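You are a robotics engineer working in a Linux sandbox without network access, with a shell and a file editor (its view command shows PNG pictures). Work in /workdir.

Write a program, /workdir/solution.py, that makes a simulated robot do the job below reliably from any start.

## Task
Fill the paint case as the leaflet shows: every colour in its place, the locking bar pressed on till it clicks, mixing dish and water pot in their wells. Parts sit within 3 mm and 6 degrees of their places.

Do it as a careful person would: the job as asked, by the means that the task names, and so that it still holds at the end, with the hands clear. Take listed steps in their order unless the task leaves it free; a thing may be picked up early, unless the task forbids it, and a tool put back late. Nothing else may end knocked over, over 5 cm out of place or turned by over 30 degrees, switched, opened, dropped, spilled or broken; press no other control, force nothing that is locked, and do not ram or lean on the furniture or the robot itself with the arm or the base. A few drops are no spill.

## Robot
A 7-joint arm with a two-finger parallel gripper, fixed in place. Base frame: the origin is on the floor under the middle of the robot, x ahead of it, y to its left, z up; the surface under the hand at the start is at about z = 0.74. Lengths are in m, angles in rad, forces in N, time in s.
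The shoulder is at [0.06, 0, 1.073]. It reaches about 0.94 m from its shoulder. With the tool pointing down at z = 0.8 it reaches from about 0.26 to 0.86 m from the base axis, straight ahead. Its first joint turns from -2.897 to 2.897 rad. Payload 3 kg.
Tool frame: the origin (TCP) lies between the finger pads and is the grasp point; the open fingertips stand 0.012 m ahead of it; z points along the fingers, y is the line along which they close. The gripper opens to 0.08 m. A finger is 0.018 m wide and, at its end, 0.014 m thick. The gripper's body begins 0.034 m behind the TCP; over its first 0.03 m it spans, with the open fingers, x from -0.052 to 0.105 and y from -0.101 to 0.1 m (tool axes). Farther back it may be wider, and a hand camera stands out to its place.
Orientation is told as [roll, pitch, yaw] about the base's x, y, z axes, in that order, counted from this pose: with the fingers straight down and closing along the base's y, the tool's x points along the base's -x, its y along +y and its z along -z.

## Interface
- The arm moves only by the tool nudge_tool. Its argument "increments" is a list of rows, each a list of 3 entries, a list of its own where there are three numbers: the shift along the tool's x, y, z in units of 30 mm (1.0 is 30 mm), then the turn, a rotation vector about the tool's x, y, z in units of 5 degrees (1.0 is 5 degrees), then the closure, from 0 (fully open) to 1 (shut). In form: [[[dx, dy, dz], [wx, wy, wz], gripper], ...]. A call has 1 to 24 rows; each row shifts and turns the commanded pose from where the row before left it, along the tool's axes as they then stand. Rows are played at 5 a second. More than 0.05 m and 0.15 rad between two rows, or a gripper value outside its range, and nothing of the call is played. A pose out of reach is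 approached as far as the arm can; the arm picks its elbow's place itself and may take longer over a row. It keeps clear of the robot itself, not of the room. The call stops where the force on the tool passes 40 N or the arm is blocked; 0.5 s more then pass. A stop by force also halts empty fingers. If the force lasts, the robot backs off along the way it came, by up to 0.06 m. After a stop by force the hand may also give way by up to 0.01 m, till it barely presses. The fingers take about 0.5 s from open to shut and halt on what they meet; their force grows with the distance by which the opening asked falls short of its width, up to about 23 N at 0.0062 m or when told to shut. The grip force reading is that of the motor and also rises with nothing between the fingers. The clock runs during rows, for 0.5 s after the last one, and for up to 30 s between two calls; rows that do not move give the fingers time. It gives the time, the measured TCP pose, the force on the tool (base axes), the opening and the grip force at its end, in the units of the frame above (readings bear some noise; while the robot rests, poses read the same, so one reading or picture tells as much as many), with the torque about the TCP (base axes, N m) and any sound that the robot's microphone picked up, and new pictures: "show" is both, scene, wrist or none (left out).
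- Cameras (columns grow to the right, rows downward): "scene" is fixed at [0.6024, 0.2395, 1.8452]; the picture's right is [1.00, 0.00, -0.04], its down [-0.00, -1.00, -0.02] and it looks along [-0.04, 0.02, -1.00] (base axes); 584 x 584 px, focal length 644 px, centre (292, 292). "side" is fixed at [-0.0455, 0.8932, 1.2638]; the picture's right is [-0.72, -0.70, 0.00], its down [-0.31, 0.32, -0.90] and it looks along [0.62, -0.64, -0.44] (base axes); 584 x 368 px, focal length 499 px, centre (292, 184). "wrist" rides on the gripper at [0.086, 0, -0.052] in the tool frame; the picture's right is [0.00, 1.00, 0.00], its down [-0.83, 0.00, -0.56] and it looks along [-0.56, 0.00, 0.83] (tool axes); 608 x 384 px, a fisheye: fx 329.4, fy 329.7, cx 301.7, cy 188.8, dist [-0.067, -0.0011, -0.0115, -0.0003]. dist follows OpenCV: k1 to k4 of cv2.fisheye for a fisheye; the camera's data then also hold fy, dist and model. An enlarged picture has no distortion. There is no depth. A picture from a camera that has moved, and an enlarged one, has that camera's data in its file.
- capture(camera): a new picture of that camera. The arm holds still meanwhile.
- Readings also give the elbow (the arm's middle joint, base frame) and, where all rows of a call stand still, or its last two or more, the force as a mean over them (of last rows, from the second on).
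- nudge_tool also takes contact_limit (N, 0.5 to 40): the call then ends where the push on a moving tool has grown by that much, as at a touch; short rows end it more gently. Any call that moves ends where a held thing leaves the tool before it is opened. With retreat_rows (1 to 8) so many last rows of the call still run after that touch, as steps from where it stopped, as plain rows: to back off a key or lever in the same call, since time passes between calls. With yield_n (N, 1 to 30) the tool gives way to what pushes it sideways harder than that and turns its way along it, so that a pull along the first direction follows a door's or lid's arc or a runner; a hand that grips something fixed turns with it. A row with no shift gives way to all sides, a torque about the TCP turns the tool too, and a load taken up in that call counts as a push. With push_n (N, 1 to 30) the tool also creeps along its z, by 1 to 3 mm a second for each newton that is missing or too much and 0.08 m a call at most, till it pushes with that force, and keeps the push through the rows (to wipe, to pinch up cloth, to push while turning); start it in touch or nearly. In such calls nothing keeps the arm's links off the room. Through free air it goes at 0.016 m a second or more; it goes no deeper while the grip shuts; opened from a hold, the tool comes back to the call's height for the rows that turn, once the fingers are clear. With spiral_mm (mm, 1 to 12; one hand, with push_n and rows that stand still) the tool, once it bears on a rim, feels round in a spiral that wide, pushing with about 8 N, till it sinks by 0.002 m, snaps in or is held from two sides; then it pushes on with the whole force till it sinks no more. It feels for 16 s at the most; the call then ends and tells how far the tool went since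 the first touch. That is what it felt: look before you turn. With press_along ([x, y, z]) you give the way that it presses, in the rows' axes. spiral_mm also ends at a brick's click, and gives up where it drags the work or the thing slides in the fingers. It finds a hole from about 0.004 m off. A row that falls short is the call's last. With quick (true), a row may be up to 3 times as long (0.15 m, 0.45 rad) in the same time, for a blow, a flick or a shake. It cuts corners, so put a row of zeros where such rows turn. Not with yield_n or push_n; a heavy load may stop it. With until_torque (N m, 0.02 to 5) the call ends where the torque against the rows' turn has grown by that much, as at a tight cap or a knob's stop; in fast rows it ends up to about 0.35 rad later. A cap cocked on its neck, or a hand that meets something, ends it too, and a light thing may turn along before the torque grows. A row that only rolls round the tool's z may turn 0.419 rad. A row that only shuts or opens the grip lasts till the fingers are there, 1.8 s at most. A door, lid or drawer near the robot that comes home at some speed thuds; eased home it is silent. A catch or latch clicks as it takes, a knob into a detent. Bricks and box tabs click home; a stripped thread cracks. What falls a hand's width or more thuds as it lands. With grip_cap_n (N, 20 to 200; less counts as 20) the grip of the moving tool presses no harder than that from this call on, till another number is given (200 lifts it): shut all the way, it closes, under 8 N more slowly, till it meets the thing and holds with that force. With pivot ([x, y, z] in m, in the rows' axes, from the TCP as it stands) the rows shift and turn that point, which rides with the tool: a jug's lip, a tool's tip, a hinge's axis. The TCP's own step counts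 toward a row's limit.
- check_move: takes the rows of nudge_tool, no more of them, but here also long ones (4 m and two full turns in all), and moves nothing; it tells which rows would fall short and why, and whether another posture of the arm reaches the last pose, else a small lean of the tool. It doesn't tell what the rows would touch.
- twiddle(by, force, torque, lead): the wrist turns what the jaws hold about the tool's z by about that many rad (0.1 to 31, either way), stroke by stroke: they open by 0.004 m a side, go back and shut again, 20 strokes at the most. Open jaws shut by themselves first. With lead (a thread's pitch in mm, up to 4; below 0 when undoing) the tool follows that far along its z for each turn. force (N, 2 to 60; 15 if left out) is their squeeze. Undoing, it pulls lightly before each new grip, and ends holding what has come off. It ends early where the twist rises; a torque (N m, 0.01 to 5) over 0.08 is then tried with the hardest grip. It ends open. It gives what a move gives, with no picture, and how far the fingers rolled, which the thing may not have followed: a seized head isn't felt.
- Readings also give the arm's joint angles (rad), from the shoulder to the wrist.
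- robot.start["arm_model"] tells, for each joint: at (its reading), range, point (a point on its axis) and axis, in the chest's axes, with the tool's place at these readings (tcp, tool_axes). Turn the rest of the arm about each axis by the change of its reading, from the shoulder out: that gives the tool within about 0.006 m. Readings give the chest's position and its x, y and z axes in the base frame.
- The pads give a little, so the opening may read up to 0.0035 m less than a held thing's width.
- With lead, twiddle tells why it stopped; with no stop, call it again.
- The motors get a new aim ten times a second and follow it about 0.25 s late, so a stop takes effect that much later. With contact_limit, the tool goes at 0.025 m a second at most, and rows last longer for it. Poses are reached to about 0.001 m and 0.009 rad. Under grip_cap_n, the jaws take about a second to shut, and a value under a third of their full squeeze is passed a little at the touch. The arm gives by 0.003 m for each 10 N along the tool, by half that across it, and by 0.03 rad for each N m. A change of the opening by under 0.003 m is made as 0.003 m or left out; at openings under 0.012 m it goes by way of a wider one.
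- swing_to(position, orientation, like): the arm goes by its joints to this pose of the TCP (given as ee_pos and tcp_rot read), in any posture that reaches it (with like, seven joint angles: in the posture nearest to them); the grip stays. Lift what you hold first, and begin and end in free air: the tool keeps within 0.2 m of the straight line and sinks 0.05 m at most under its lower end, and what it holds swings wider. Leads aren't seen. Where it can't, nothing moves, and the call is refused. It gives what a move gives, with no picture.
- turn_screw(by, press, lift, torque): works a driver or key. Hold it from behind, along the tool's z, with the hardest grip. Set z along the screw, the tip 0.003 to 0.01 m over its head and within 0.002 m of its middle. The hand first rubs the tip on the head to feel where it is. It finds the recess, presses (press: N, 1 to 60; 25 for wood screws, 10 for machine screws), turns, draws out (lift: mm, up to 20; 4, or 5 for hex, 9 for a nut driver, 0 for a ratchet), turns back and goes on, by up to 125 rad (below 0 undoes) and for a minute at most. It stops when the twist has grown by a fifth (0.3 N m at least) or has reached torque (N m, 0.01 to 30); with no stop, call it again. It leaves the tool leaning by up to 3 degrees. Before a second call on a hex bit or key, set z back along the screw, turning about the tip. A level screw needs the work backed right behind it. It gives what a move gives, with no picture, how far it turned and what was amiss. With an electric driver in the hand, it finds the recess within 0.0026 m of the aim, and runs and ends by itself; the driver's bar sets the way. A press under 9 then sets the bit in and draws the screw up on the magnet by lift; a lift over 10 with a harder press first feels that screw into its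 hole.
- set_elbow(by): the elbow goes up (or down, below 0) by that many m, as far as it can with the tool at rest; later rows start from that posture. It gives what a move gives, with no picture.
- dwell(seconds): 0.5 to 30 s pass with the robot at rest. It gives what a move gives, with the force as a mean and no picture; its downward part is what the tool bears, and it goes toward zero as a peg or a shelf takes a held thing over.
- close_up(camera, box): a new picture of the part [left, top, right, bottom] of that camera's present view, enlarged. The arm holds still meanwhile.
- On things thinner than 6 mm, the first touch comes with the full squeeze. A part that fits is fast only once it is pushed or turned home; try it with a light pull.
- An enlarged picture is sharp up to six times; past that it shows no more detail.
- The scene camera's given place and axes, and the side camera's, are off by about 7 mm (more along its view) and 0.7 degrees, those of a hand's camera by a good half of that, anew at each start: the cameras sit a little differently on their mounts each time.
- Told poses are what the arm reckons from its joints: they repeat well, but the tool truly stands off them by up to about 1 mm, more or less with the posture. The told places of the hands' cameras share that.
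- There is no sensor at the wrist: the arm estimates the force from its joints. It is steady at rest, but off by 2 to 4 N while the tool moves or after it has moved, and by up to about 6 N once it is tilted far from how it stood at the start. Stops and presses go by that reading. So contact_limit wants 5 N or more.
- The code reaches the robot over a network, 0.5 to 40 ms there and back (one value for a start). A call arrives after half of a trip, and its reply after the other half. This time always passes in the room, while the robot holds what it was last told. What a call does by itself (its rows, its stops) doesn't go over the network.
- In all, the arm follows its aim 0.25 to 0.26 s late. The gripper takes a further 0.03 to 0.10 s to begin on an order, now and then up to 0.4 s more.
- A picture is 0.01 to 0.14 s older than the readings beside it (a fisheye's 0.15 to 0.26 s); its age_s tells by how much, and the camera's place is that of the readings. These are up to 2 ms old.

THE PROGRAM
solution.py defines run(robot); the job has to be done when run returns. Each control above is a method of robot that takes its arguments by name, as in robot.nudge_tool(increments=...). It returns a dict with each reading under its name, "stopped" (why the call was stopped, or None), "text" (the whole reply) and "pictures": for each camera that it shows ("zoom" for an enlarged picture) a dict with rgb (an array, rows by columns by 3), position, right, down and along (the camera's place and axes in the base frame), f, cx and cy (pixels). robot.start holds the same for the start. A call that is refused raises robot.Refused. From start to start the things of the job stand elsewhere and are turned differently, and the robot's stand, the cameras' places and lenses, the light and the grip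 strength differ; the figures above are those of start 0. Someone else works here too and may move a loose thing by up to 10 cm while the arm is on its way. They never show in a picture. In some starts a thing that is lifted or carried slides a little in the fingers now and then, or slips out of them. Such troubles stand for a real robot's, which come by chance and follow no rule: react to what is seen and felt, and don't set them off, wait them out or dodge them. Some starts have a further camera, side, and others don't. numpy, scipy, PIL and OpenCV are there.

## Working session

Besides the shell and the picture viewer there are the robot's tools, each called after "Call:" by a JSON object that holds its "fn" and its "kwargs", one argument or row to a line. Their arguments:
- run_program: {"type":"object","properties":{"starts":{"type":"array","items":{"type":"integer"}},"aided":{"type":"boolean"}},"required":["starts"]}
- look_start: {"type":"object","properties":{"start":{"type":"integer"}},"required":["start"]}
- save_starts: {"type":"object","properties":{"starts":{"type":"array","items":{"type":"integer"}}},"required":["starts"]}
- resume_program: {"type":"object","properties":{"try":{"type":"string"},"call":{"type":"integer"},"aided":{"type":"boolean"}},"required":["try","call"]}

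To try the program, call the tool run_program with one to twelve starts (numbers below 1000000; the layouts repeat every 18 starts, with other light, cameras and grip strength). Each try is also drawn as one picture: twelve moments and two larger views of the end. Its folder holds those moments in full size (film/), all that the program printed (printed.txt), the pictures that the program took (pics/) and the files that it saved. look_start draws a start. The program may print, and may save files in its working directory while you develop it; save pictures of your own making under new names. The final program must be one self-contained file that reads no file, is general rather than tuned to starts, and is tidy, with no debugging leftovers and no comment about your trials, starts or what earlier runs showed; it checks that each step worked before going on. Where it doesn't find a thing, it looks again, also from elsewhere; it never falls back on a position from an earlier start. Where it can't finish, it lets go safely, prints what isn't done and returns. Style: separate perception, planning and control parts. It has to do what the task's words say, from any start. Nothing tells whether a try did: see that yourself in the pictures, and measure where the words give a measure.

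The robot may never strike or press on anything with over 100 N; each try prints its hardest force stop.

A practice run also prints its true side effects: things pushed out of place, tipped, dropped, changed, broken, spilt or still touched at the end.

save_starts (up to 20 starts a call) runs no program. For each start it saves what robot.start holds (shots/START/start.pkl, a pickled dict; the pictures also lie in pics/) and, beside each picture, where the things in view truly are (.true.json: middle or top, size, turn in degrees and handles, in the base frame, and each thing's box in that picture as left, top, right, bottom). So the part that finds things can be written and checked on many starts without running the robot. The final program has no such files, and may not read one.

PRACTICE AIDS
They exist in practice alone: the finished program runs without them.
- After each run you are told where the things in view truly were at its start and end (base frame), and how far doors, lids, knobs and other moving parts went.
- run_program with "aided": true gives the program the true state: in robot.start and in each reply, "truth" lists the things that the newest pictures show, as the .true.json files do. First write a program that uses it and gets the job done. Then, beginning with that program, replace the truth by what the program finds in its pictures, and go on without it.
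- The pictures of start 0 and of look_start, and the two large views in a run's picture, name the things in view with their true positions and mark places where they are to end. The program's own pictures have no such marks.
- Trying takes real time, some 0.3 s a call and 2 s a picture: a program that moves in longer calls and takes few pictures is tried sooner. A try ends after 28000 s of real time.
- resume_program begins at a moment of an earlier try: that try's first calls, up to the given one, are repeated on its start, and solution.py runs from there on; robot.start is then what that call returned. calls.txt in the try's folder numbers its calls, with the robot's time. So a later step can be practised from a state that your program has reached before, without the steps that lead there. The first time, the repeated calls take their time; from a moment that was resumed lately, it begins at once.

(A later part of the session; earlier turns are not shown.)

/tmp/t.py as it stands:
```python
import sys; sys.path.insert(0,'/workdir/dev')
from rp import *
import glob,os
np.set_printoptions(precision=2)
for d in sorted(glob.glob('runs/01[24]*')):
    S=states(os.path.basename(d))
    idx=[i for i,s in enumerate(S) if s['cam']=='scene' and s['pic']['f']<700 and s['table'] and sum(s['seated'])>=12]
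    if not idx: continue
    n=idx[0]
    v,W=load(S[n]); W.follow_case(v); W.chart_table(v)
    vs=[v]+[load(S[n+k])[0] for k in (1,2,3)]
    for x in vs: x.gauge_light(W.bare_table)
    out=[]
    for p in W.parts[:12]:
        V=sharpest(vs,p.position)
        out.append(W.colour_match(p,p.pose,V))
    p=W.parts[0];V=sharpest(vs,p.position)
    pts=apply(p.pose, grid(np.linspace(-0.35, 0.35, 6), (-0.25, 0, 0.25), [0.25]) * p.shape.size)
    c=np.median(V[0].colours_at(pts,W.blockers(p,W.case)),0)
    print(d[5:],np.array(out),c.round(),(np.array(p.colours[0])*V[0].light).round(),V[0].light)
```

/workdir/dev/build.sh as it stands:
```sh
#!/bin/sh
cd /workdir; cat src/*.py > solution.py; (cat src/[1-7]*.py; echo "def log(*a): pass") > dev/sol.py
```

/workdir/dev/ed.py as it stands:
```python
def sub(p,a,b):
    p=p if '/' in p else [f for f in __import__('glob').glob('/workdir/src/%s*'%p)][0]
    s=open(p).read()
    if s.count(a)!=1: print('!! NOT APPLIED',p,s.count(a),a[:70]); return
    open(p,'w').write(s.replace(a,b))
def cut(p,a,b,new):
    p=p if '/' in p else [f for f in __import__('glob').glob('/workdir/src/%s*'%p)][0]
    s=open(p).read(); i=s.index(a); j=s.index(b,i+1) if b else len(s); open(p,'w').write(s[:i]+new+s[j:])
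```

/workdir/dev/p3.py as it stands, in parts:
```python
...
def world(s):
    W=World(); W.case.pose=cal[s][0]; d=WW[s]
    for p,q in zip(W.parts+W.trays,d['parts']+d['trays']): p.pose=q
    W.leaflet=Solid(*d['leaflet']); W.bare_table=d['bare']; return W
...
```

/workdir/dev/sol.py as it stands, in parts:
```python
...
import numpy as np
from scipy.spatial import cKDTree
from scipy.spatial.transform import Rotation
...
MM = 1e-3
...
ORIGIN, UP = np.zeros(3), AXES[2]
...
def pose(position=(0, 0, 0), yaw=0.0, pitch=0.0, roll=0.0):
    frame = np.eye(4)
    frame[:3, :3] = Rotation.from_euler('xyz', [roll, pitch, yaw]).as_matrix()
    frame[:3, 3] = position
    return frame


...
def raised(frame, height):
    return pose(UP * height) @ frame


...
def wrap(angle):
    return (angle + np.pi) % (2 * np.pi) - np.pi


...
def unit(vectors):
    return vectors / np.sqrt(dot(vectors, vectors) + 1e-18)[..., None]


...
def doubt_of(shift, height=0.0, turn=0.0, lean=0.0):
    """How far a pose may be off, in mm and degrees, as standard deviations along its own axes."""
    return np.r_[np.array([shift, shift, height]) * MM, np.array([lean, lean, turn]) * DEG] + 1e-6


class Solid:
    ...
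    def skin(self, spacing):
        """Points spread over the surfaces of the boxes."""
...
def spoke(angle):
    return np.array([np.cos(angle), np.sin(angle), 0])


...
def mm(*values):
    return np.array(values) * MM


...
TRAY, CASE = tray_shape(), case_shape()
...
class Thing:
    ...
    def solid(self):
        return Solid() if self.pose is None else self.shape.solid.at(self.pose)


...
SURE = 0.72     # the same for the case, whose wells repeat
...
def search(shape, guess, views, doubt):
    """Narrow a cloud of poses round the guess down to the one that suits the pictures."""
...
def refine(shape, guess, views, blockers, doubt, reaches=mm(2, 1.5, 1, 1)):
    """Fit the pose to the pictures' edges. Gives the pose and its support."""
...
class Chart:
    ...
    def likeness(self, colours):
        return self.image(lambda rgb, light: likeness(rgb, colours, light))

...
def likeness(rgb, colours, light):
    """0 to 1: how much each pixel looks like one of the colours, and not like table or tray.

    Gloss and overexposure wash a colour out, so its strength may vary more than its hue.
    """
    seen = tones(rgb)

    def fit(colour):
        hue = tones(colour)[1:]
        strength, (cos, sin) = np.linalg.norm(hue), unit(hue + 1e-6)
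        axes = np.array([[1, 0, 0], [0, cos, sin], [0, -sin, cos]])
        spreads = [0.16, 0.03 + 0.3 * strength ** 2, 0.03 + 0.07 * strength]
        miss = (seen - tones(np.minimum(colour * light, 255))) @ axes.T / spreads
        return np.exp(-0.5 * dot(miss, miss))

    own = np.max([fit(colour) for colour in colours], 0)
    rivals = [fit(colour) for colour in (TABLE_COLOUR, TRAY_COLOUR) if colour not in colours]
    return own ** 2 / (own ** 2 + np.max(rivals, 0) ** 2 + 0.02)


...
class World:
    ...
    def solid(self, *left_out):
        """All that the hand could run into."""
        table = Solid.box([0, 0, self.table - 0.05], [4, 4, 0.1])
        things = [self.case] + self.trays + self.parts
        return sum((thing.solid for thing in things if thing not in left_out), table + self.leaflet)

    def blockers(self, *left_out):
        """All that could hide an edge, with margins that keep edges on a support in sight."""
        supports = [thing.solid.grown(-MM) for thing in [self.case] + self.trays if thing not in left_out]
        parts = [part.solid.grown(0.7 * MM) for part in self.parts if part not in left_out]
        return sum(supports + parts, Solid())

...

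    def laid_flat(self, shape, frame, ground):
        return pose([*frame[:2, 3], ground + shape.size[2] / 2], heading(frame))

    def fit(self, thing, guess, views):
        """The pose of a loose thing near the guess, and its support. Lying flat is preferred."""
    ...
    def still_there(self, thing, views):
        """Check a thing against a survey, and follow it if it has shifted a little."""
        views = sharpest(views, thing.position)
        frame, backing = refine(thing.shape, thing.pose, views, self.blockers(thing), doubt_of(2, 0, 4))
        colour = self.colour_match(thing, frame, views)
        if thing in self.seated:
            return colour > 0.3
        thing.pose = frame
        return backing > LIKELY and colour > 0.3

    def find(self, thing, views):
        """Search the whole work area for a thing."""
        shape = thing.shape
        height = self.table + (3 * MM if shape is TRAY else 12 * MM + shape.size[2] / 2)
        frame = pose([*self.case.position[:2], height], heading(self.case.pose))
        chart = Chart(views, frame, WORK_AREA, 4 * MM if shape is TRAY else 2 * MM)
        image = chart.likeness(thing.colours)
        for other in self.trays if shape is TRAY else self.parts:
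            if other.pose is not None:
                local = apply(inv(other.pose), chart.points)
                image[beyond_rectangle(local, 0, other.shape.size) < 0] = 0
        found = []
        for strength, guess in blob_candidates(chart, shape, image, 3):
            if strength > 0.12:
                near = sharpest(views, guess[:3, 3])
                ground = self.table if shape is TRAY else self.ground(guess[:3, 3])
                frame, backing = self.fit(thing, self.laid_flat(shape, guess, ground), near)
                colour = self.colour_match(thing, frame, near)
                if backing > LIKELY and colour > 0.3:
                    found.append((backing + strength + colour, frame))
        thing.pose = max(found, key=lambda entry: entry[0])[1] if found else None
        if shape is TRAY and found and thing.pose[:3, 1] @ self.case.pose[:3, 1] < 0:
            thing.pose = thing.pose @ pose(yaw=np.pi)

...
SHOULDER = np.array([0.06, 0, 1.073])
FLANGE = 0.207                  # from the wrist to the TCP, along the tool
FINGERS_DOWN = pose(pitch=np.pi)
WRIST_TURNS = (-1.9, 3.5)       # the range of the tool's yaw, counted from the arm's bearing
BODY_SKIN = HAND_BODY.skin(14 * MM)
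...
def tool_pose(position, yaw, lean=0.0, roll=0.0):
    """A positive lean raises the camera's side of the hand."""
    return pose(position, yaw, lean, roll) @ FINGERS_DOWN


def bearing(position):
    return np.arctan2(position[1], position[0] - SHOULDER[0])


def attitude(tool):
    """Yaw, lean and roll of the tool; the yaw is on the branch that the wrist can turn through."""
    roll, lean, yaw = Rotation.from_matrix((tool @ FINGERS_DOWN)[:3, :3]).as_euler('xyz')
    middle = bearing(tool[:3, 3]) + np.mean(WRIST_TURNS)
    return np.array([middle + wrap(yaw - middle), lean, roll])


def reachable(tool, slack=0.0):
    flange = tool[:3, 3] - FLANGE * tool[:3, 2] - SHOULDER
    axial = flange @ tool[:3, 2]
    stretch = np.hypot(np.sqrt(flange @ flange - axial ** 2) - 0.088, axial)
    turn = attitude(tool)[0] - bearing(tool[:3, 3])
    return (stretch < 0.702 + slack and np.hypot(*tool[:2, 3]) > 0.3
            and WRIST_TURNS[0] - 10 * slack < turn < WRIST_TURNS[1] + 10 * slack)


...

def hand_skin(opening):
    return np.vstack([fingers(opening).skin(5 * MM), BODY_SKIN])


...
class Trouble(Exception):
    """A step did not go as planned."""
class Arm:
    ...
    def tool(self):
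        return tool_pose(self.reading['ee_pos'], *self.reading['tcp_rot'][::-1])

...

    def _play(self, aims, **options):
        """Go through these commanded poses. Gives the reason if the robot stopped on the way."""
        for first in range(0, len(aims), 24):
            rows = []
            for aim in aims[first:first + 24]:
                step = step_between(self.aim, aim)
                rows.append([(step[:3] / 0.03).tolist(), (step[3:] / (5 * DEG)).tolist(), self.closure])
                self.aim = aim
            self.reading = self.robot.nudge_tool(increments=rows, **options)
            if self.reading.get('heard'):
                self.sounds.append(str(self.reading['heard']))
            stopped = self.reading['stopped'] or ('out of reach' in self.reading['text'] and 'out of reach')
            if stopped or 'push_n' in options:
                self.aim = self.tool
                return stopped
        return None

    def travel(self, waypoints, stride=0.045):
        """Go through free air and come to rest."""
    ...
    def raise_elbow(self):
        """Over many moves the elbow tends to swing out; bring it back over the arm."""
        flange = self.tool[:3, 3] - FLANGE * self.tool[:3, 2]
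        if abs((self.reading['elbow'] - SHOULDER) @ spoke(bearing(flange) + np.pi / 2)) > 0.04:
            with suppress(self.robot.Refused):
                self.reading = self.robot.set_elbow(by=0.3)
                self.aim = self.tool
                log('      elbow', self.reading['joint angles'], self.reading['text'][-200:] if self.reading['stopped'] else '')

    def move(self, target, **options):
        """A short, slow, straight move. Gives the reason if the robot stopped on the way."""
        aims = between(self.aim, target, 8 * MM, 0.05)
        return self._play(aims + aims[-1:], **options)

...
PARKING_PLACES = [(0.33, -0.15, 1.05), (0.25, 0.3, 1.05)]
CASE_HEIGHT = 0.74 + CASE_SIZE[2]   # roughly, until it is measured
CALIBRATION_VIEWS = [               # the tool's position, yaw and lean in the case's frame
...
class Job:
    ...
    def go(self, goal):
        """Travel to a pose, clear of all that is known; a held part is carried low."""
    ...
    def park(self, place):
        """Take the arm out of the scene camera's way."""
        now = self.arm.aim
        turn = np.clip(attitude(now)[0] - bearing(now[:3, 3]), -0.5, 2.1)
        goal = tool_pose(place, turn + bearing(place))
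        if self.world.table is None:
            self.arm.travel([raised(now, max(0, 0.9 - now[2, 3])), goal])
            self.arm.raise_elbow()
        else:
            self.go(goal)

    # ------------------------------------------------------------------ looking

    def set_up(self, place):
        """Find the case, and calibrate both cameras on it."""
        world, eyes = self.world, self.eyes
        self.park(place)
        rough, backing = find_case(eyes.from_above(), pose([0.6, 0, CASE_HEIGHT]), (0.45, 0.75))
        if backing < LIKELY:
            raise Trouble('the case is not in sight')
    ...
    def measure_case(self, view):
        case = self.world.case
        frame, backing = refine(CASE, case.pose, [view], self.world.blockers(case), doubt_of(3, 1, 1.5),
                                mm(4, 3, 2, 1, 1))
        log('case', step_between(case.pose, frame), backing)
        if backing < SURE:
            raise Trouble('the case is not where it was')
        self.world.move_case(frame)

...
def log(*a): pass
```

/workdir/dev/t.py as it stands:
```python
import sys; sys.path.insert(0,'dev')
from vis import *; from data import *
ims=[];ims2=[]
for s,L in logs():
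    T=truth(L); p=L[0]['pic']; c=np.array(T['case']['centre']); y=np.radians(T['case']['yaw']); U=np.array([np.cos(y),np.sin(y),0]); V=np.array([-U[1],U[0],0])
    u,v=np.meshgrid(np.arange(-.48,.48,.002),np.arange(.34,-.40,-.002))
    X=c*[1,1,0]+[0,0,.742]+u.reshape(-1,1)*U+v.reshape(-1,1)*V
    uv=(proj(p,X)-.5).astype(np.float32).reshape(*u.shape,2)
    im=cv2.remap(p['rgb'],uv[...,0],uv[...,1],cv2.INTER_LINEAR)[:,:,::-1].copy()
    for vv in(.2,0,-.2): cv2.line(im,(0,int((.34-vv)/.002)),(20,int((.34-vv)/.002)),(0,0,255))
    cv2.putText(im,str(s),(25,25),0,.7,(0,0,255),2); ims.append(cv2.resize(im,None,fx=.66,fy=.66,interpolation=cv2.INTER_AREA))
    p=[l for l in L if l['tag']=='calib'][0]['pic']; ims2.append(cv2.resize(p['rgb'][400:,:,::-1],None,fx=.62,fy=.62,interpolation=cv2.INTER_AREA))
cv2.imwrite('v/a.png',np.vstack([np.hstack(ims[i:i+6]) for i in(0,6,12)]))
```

```bash
cd /workdir; cat > /tmp/e.py <<'E'
import sys; sys.path.insert(0,'/workdir/dev')
from ed import *
cut('5','def reachable','def hand_skin','''def flange_offset(tool):
    return tool[:3, 3] - FLANGE * tool[:3, 2] - SHOULDER


def reachable(tool, slack=0.0):
    flange = flange_offset(tool)
    axial = flange @ tool[:3, 2]
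    stretch = np.hypot(np.sqrt(flange @ flange - axial ** 2) - WRIST_OFFSET, axial)
    turn = attitude(tool)[0] - bearing(tool[:3, 3])
    return (stretch < ARM_LENGTH + slack and np.hypot(*flange[:2]) > BODY_ROOM - 4 * slack
            and WRIST_TURNS[0] - 10 * slack < turn < WRIST_TURNS[1] + 10 * slack)


def between(start, end, shift, turn):
    """Poses at most this shift and turn apart, on the way that curves round the robot's body."""
    first, last = (np.r_[bearing(tool[:3, 3]), np.hypot(*(tool[:3, 3] - SHOULDER)[:2]),
                         tool[2, 3] - SHOULDER[2], attitude(tool)] for tool in (start, end))
    change = last - first
    length = np.linalg.norm(change[:3] * [max(first[1], last[1]), 1, 1])
    count = int(max(length / shift, np.abs(change[3:]).sum() / turn)) + 1
    return [tool_pose(SHOULDER + spoke(angle) * radius + UP * height, *angles)
            for angle, radius, height, *angles in np.linspace(first, last, count + 1)[1:]]


''')
sub('5','''FINGERS_DOWN = pose(pitch=np.pi)
''','''WRIST_OFFSET, ARM_LENGTH = 0.088, 0.702
BODY_ROOM = 0.29                # the wrist keeps this far from the shoulder's axis
FINGERS_DOWN = pose(pitch=np.pi)
''')
sub('3','''    def fit(colour):
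        hue''','''    def fit(colour, exposure=1.0):
        hue''')
sub('3','np.minimum(colour * light, 255)','np.minimum(exposure * light * colour, 255)')
sub('3','own = np.max([fit(colour) for colour in colours], 0)','own = np.max([fit(colour, exposure) for colour in colours for exposure in (0.93, 1)], 0)')
sub('4','''        if thing in self.seated:
            return colour > 0.3
''','''        if thing in self.seated:
            return colour > 0.2
''')
sub('4','''        image = chart.likeness(thing.colours)
''','''        image = chart.likeness(thing.colours)
        if shape is not TRAY:
            image *= self.on_table(chart.points)
''')
sub('4','''    def laid_flat''','''    def on_table(self, points):
        trays = [tray.solid.skin(1.0) for tray in self.trays if tray.pose is not None]
        sides = ConvexHull(np.vstack([self.bare_table, *trays])[:, :2]).equations
        return (points[..., :2] @ sides[:, :2].T + sides[:, 2]).max(-1) < 15 * MM

    def laid_flat''')
sub('1','from scipy.spatial import cKDTree','from scipy.spatial import ConvexHull, cKDTree')
sub('6','''    def _play(self''','''    def _order(self, control, **arguments):
        try:
            self.reading = control(**arguments)
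        except self.robot.Refused as refusal:
            self.aim = self.tool
            raise Trouble(f'the robot refused a move ({refusal})') from refusal
        if self.reading.get('heard'):
            self.sounds.append(str(self.reading['heard']))

    def _play(self''')
sub('6','''            self.reading = self.robot.nudge_tool(increments=rows, **options)
            if self.reading.get('heard'):
                self.sounds.append(str(self.reading['heard']))
''','''            self._order(self.robot.nudge_tool, increments=rows, **options)
''')
cut('6','''        flange = self.tool[:3, 3] - FLANGE''','''    def move(self''','''        sideways = unit(np.cross(UP, flange_offset(self.tool)))
        if abs((self.reading['elbow'] - SHOULDER) @ sideways) > 0.04:
            with suppress(Trouble):
                self._order(self.robot.set_elbow, by=0.3)
                self.aim = self.tool
                log('      elbow', self.reading['joint angles'], self.reading['text'][-200:] if self.reading['stopped'] else '')

    def swing(self, goal):
        """Go by the joints, and so get out of a cramped posture into the one of the start."""
        angles, joints = attitude(goal), list(self.robot.start['joint angles'])
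        joints[0] = float(bearing(goal[:3, 3]))
        joints[6] = float(joints[0] - angles[0])
        self._order(self.robot.swing_to, position=goal[:3, 3].tolist(),
                    orientation=wrap(angles[::-1]).tolist(), like=joints)
        self.aim = self.tool
        log('SWING', self.reading['text'])

''')
cut('7','''        if self.world.table is None:
            self.arm.travel([raised(now''','''    # ------------------------------------------------------------------ looking''','''        try:
            if self.world.table is None:
                self.arm.travel([raised(now, max(0, 0.9 - now[2, 3])), goal])
                self.arm.raise_elbow()
            else:
                self.go(goal)
        except Trouble:
            with suppress(Trouble):
                self.arm.travel([raised(self.arm.aim, max(0, SWING_HEIGHT - self.arm.aim[2, 3]))])
            if self.arm.tool[2, 3] < SWING_HEIGHT - 0.05:
                raise
            self.arm.swing(goal)

''')
sub('7','''CASE_HEIGHT = 0.74''','''SWING_HEIGHT = 1.0
CASE_HEIGHT = 0.74''')
sub('7','''        frame, backing = refine(CASE, case.pose, [view], self.world.blockers(case), doubt_of(3, 1, 1.5),
                                mm(4, 3, 2, 1, 1))
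''','''        blockers = self.world.blockers(case)
        frame, backing = refine(CASE, case.pose, [view], blockers, doubt_of(3, 1, 1.5), mm(4, 3, 2, 1, 1))
        if backing < SURE + 0.1:
            guess = search(CASE, case.pose, [view], doubt_of(4, 0, 2))
            shifted = refine(CASE, guess, [view], blockers, doubt_of(3, 1, 1.5), mm(3, 2, 1, 1))
            frame, backing = max((frame, backing), shifted, key=by_support)
''')
E
python /tmp/e.py; sh dev/build.sh; python /tmp/t.py; grep -h '>>' runs/01[24]*/log.txt | grep -v seated | sed 's/^>> [a-z ]*: //' | sort | uniq -c | sort -rn; grep -B3 -A12 'not where it was' runs/014_start0/log.txt | grep -v '^      ' | head -80
```

```text
012_start0 [0.98 0.98 0.98 0.98 0.98 0.98 0.98 0.98 0.98 0.92 0.9  0.98] [228. 223. 220.] [230. 226. 223.] [0.95 0.92 0.91]
012_start1 [0.98 0.98 0.98 0.98 0.98 0.98 0.98 0.98 0.98 0.92 0.9  0.98] [224. 219. 212.] [230. 225. 217.] [0.95 0.91 0.89]
012_start2 [0.97 0.98 0.98 0.98 0.98 0.98 0.98 0.98 0.98 0.91 0.9  0.98] [254. 251. 246.] [271. 266. 260.] [1.11 1.08 1.06]
012_start3 [0.98 0.98 0.98 0.98 0.98 0.98 0.98 0.98 0.98 0.92 0.91 0.98] [243. 235. 225.] [239. 230. 221.] [0.98 0.94 0.9 ]
014_start0 [0.98 0.98 0.98 0.98 0.98 0.98 0.98 0.98 0.98 0.92 0.9  0.98] [229. 225. 222.] [234. 229. 227.] [0.96 0.93 0.93]
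014_start4 [0.98 0.98 0.98 0.98 0.98 0.98 0.98 0.98 0.98 0.91 0.91 0.98] [237. 234. 223.] [247. 245. 235.] [1.02 1.   0.96]
014_start5 [0.98 0.98 0.98 0.98 0.98 0.98 0.98 0.98 0.98 0.89 0.9  0.98] [248. 238. 235.] [265. 256. 255.] [1.09 1.04 1.04]
014_start6 [0.91 0.98 0.98 0.98 0.98 0.98 0.98 0.98 0.98 0.89 0.89 0.98] [255. 254. 242.] [279. 271. 255.] [1.15 1.1  1.04]
014_start9 [0.97 0.98 0.98 0.98 0.98 0.98 0.98 0.98 0.98 0.9  0.91 0.97] [249. 246. 233.] [255. 250. 236.] [1.05 1.02 0.96]
     32 set down on the table
     10 the views of the case do not agree
      9 the arm did not arrive (out of reach)
      9 it is not in sight
      7 the fingers have no room
      7 the arm did not arrive (it fell short)
      7 it is not where it was
      7 >> The case is filled and the bar has clicked.
      5 the fingers met something on the way down
      2 the case is not where it was
      2 the arm did not arrive (stopped in row 4: the held thing left the tool; the commanded pose is now the measured one)
      2 >> Not done: water pot
      1 the arm did not arrive (stopped in row 6: the held thing left the tool; the commanded pose is now the measured one)
      1 the arm did not arrive (stopped in row 10: the held thing left the tool; the commanded pose is now the measured one)
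      1 it is not in the fingers
      1 it does not sit in its place
      1 >> Not done: white pan, yellow pan, orange pan, red pan, pink pan, purple pan, blue pan, teal pan, green pan, brown pan, grey pan, black pan, locking bar, mixing dish, water pot
      1 >> Not done: white pan
      1 >> Not done: brown pan, grey pan, black pan, locking bar, mixing dish, water pot
  pic 59
look [0.1 0.1 0.0 | 0.0 0.0 0.3] 0.1914 0
>> pink pan: it is not where it was
== pink pan 252.7 []
  pic 64
look [2.4 -0.2 -0.0 | -0.0 0.0 -0.2] 0.9796 1.207e-06
  pic 65
look [-0.4 0.3 -0.0 | 0.0 0.0 0.1] 0.8052 1.479e-06
took [-0.3 0.3 0.3 | -0.1 0.1 -0.2] 0.0252 [-18.7  -0.    0. ] True
  pic 66
--
  pic 89
case [-0.9 0.9 -0.3 | 0.0 0.0 1.2] 0.375
>> blue pan: the case is not where it was
== blue pan 379.4 []
  pic 94
look [-0.1 -0.8 0.6 | -0.1 0.5 -0.6] 0.8773 0
  pic 95
look [0.0 0.2 -0.0 | 0.0 0.0 -0.1] 0.9083 8.538e-07
  pic 96
--
  pic 181
hold [0.7 -0.1 -0.3 | -0.1 0.6 0.0] 0.9147 0.0478
case [0.6 1.4 0.9 | 0.0 0.0 -0.0] 0.7189
>> water pot: the case is not where it was
== water pot 722.3 []
  pic 186
look [-1.7 -0.4 -0.5 | 0.2 -0.3 2.5] 0.7236 8.538e-07
  pic 187
look [0.9 -0.0 -0.0 | -0.0 -0.0 -7.6] 0.917 1.207e-06
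```

```bash
cd /workdir; grep -n 'def swing\|def _order\|def on_table\|BODY_ROOM\|SWING_HEIGHT' src/*; sh dev/build.sh; python -c "import solution"; python dev/rp.py 014_start0 520 88o 89o 181o; grep -B14 -A2 'blue pan: the case is not' runs/014_start0/log.txt | grep -v '^      ' | cut -c1-500
```

```text
src/4_world.py:61:    def on_table(self, points):
src/5_planning.py:10:BODY_ROOM = 0.29                # the wrist keeps this far from the shoulder's axis
src/5_planning.py:42:    return (stretch < ARM_LENGTH + slack and np.hypot(*flange[:2]) > BODY_ROOM - 4 * slack
src/6_control.py:42:    def _order(self, control, **arguments):
src/6_control.py:90:    def swing(self, goal):
src/7_job.py:8:SWING_HEIGHT = 1.0
src/7_job.py:55:                self.arm.travel([raised(self.arm.aim, max(0, SWING_HEIGHT - self.arm.aim[2, 3]))])
src/7_job.py:56:            if self.arm.tool[2, 3] < SWING_HEIGHT - 0.05:
tcp_rot: [0.007, 0.005, 1.567]
wrist_force: [-1.8, -3.0, 7.5]
mean force: [0.67, -1.27, 5.78]
moment: [0.28, 0.02, -0.07]
gripper_width: 0.0252
gripper_force: 23.3
joint angles: [0.543, 0.698, 0.098, 1.915, -0.124, 0.543, -0.841]
elbow: [0.284, 0.144, 1.262]
joints allow a turn about the tool's z of: [3.491, -3.316]
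the tool went since the first touch: 
down 0 [-0.2 -0.0 0.8 | 0.1 -0.0 -0.0] [-1.9, -4.4, 6.2]
  pic 89
case [-0.9 0.9 -0.3 | 0.0 0.0 1.2] 0.375
>> blue pan: the case is not where it was
```

View /workdir/v/a.png

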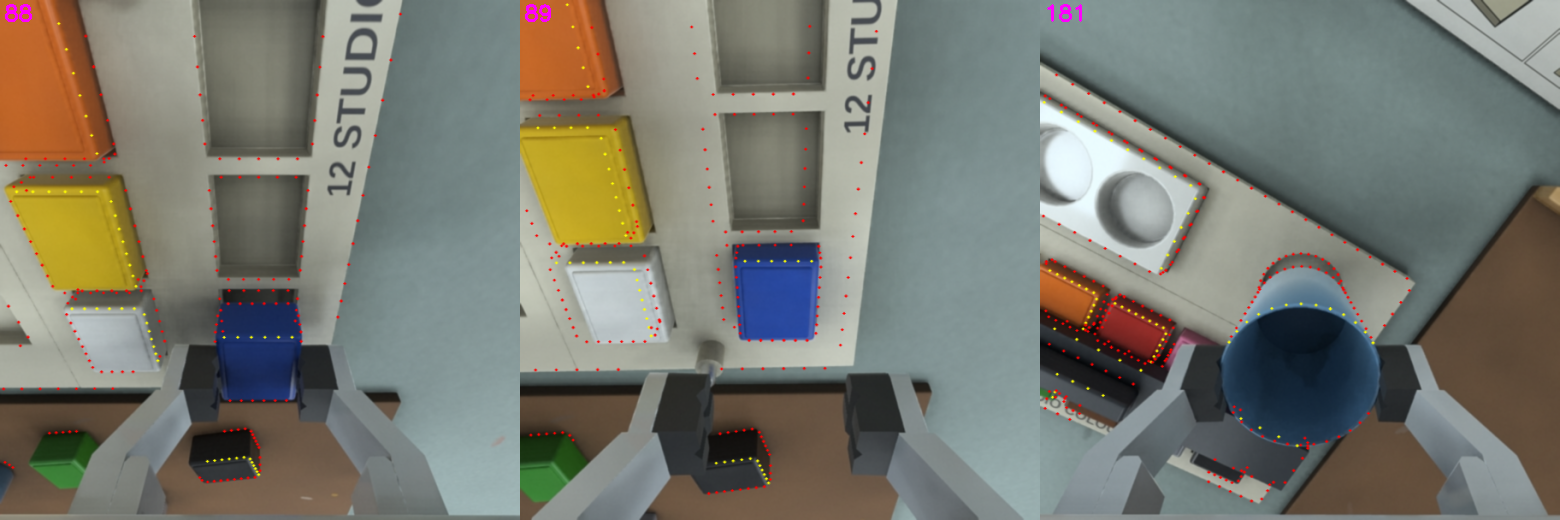

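```bash
cd /workdir; for d in runs/014*; do echo $d; grep -v '^      ' $d/log.txt | grep '^==\|^down\|^SPIRAL\|^hold\|^case\|^took\|  pic\|^seat' | awk '/^==/{h=$0} {b[NR]=$0} /^SPIRAL/{print h; for(i=NR-4;i<=NR;i++) print "    " substr(b[i],1,150); n=3; next} n>0{print "    " substr($0,1,120); n--}'; done; grep -A16 '^SPIRAL' runs/014_start0/log.txt | grep -i 'went\|stopp\|drag\|sank' | head
```

```text
runs/014_start0
== yellow pan 128.9 []
      pic 32
    hold [0.4 -0.3 -0.5 | 0.1 0.5 -0.0] 0.9733 0.0252
    case [0.1 -0.1 -0.7 | 0.0 0.0 -0.0] 0.9438
    down 0.0035 [-0.3 -0.3 -2.1 | -0.0 0.2 -0.0] [0.6, 0.3, 4.0]
    SPIRAL [-0.8 -0.5 4.2 | -0.1 -0.1 0.4] clock: 153.5
    down 0 [0.1 -0.0 -0.2 | -0.0 -0.0 0.0] [1.2, -1.1, 1.3]
      pic 33
    case [0.1 -0.0 0.0 | 0.0 0.0 0.0] 0.9691
== blue pan 324.9 []
      pic 88
    hold [0.1 0.2 -0.3 | 0.1 -0.4 -0.2] 0.9758 0.0252
    case [0.8 -0.1 -0.2 | 0.0 0.0 -0.2] 0.9321
    down 0.0035 [0.2 -0.2 -1.8 | 0.2 -0.5 0.2] [0.2, 0.6, 2.0]
    SPIRAL [-0.3 5.8 4.3 | -0.2 -0.5 0.4] clock: 368.6
    down 0 [-0.2 -0.0 0.8 | 0.1 -0.0 -0.0] [-1.9, -4.4, 6.2]
      pic 89
    case [-0.9 0.9 -0.3 | 0.0 0.0 1.2] 0.375
== grey pan 495.6 []
      pic 135
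    hold [0.2 -0.3 -0.5 | 0.3 -0.3 0.2] 0.9473 0.0252
    case [0.1 0.1 -0.1 | 0.0 0.0 0.1] 0.8425
    down 0.0035 [-0.3 -0.8 -1.6 | 0.4 -0.1 -0.2] [2.4, 0.0, 4.1]
    SPIRAL [-0.2 -0.4 3.7 | 0.3 -0.0 1.0] clock: 530.3
    down 0 [0.0 0.0 0.1 | -0.0 0.1 -0.0] [1.1, -2.2, 1.7]
      pic 136
    case [-0.3 0.2 -0.1 | 0.0 0.0 0.0] 0.8943
runs/014_start4
== brown pan 406.2 []
    hold [0.2 0.3 0.1 | 0.5 -0.1 -0.1] 0.9621 0.0252
    case [0.3 -0.0 0.2 | -0.0 -0.0 -0.0] 0.8772
    down 0.0035 [0.1 -0.8 -0.4 | 0.4 -0.2 0.2] [1.7, -0.6, -1.3]
    down 0 [-0.3 -1.1 -3.5 | 0.4 -0.1 0.3] [-0.5, -0.3, 4.2]
    SPIRAL [-1.0 -0.0 1.8 | 0.0 -0.7 0.6] clock: 436.1
      pic 113
    case [0.0 -0.0 -0.5 | -0.0 0.0 0.0] 0.9302
    seat [-0.7 0.0 -0.2 | 0.0 0.0 0.2] 0.9556 [-1.8 0.0 -0.5 | 0.1 -3.2 0.5] 0.9529
== mixing dish 557.7 []
    hold [0.0 0.4 0.6 | 0.1 0.0 -0.0] 0.8963 0.0498
    case [0.1 -0.5 0.7 | 0.0 0.0 0.1] 0.9751
    down 0.0035 [0.3 0.4 -0.5 | -0.2 0.3 -0.1] [-0.7, 0.8, -0.2]
    down 0 [-0.2 -0.1 -2.1 | -0.2 0.4 -0.0] [-1.6, 0.7, 5.1]
    SPIRAL [1.0 1.9 0.6 | 0.1 -2.7 0.3] clock: 593.8
      pic 153
    case [1.2 -2.5 -0.4 | 0.0 0.0 -0.2] 0.8931
    seat [-0.9 0.8 -0.5 | 0.0 -0.0 0.0] 0.8551 [-0.9 0.8 -0.6 | -0.2 0.0 0.0] 0.8577
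runs/014_start5
== orange pan 179.1 []
    hold [0.5 0.0 0.1 | 0.0 0.1 -0.2] 0.9614 0.025
    case [0.0 0.1 0.3 | 0.0 -0.0 -0.0] 0.9238
    down 0.0035 [-0.5 0.3 -1.5 | -0.4 0.2 -0.2] [-0.9, -0.9, 2.8]
    down 0 [-0.6 0.3 -5.0 | -0.3 0.1 -0.1] [-2.6, -3.9, 9.5]
    SPIRAL [-1.1 -0.3 0.5 | -0.8 0.0 -0.5] clock: 209.1
      pic 49
    case [0.2 -0.0 0.1 | 0.0 -0.0 0.0] 0.9441
    seat [0.0 -0.0 -0.3 | -0.0 -0.0 0.4] 0.9084 [1.1 -0.1 -1.0 | -0.5 2.1 0.4] 0.9591
== blue pan 357.9 []
    hold [0.0 0.1 -0.3 | -0.0 -0.0 0.0] 0.9925 0.025
    case [-0.2 0.1 -0.2 | 0.0 -0.0 -0.1] 0.9056
    down 0.0035 [0.6 -0.2 -1.1 | 0.1 0.0 0.1] [-0.7, -0.8, 2.5]
    down 0 [0.7 0.1 -4.5 | 0.2 0.2 0.0] [-1.6, -2.5, 8.2]
    SPIRAL [-0.9 -0.4 1.7 | -0.9 -1.6 0.0] clock: 389.3
      pic 96
    case [0.4 -0.3 -0.3 | -0.0 -0.0 0.0] 0.9078
    seat [0.3 -0.1 -0.3 | 0.0 -0.0 -0.1] 0.9204 [1.5 -0.1 -1.0 | 0.0 2.3 -0.1] 0.9618
== teal pan 398.2 []
      pic 105
    hold [0.3 -0.1 -0.3 | -0.0 -0.1 -0.0] 0.9746 0.025
    case [-0.6 0.1 -0.3 | 0.0 -0.0 -0.0] 0.9089
    down 0.0035 [0.3 0.3 -2.5 | -0.3 0.1 0.2] [0.8, 0.1, 2.9]
    SPIRAL [-1.7 -0.7 4.2 | -0.5 -1.1 0.1] clock: 430.0
    down 0 [0.1 0.1 -0.4 | -0.1 0.1 0.1] [-0.8, 0.8, 0.4]
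      pic 106
    case [0.3 0.1 0.3 | 0.0 -0.0 0.0] 0.939
runs/014_start6
runs/014_start8
== orange pan 131.1 []
    hold [0.3 -0.1 -0.1 | 0.1 0.5 0.0] 0.9627 0.0249
    case [-0.4 -0.3 -0.1 | -0.0 -0.0 -0.0] 0.9618
    down 0.0035 [-0.7 0.6 -1.5 | 0.0 -0.2 0.1] [1.9, -1.2, 3.6]
    down 0 [-0.8 0.6 -4.7 | 0.0 0.0 0.1] [-1.1, -6.6, 11.7]
    SPIRAL [-0.9 -0.5 0.3 | -0.3 -0.9 0.5] clock: 164.0
      pic 36
    case [0.0 0.1 -0.2 | -0.0 -0.0 -0.0] 0.973
    seat [0.0 -0.3 -0.2 | -0.0 -0.0 -0.4] 0.8872 [1.9 -0.3 -1.1 | -0.2 4.2 -0.3] 0.966
== green pan 390.7 []
    hold [0.5 0.1 -0.1 | 0.7 -0.3 -0.1] 0.9693 0.0251
    case [0.3 0.1 0.3 | 0.0 0.0 -0.0] 0.9205
    down 0.0035 [0.3 0.4 -0.3 | -0.2 0.0 -0.0] [0.7, -1.1, 1.1]
    down 0 [-0.6 -0.5 -3.0 | -0.1 0.0 -0.0] [-0.4, -0.5, 4.7]
    SPIRAL [-0.8 -0.2 2.4 | -0.2 -0.0 0.8] clock: 423.2
      pic 106
    case [-0.1 -0.2 -0.3 | 0.0 0.0 -0.0] 0.937
    seat [0.2 0.0 0.3 | 0.0 -0.0 0.2] 0.9224 [0.1 0.1 1.0 | 0.8 -4.3 0.1] 0.9108
runs/014_start9
== yellow pan 93.9 []
      pic 25
    hold [0.4 0.2 -0.2 | 0.0 0.1 0.1] 0.9881 0.0251
    case [0.2 -0.3 -0.1 | 0.0 0.0 -0.1] 0.9334
    down 0.0035 [1.0 -0.8 -2.6 | 0.0 -0.2 -0.2] [-0.7, -0.5, 5.3]
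    SPIRAL [-1.1 -0.1 4.1 | 0.5 -0.6 -0.2] clock: 128.4
    down 0 [-0.1 -0.2 -0.2 | 0.0 -0.1 0.0] [-0.1, 0.2, 0.7]
      pic 26
    case [-0.2 0.4 0.0 | 0.0 0.0 0.0] 0.9467
== teal pan 364.4 []
      pic 92
    hold [0.3 0.0 -0.2 | 0.3 -0.1 -0.3] 0.9814 0.0251
    case [0.1 -0.4 -0.1 | 0.0 0.0 -0.0] 0.8667
    down 0.0035 [0.6 -0.7 -2.2 | -0.2 0.4 -0.3] [0.4, -0.7, 4.1]
    SPIRAL [-0.9 -0.4 4.2 | 0.2 -0.5 0.1] clock: 390.1
    down 0 [0.0 0.1 -0.2 | -0.0 -0.0 -0.0] [-0.3, -0.8, 0.7]
      pic 93
    case [-0.1 0.4 -0.2 | 0.0 0.0 -0.0] 0.946
the tool went since the first touch
the tool went since the first touch: 
the tool went since the first touch: [
```

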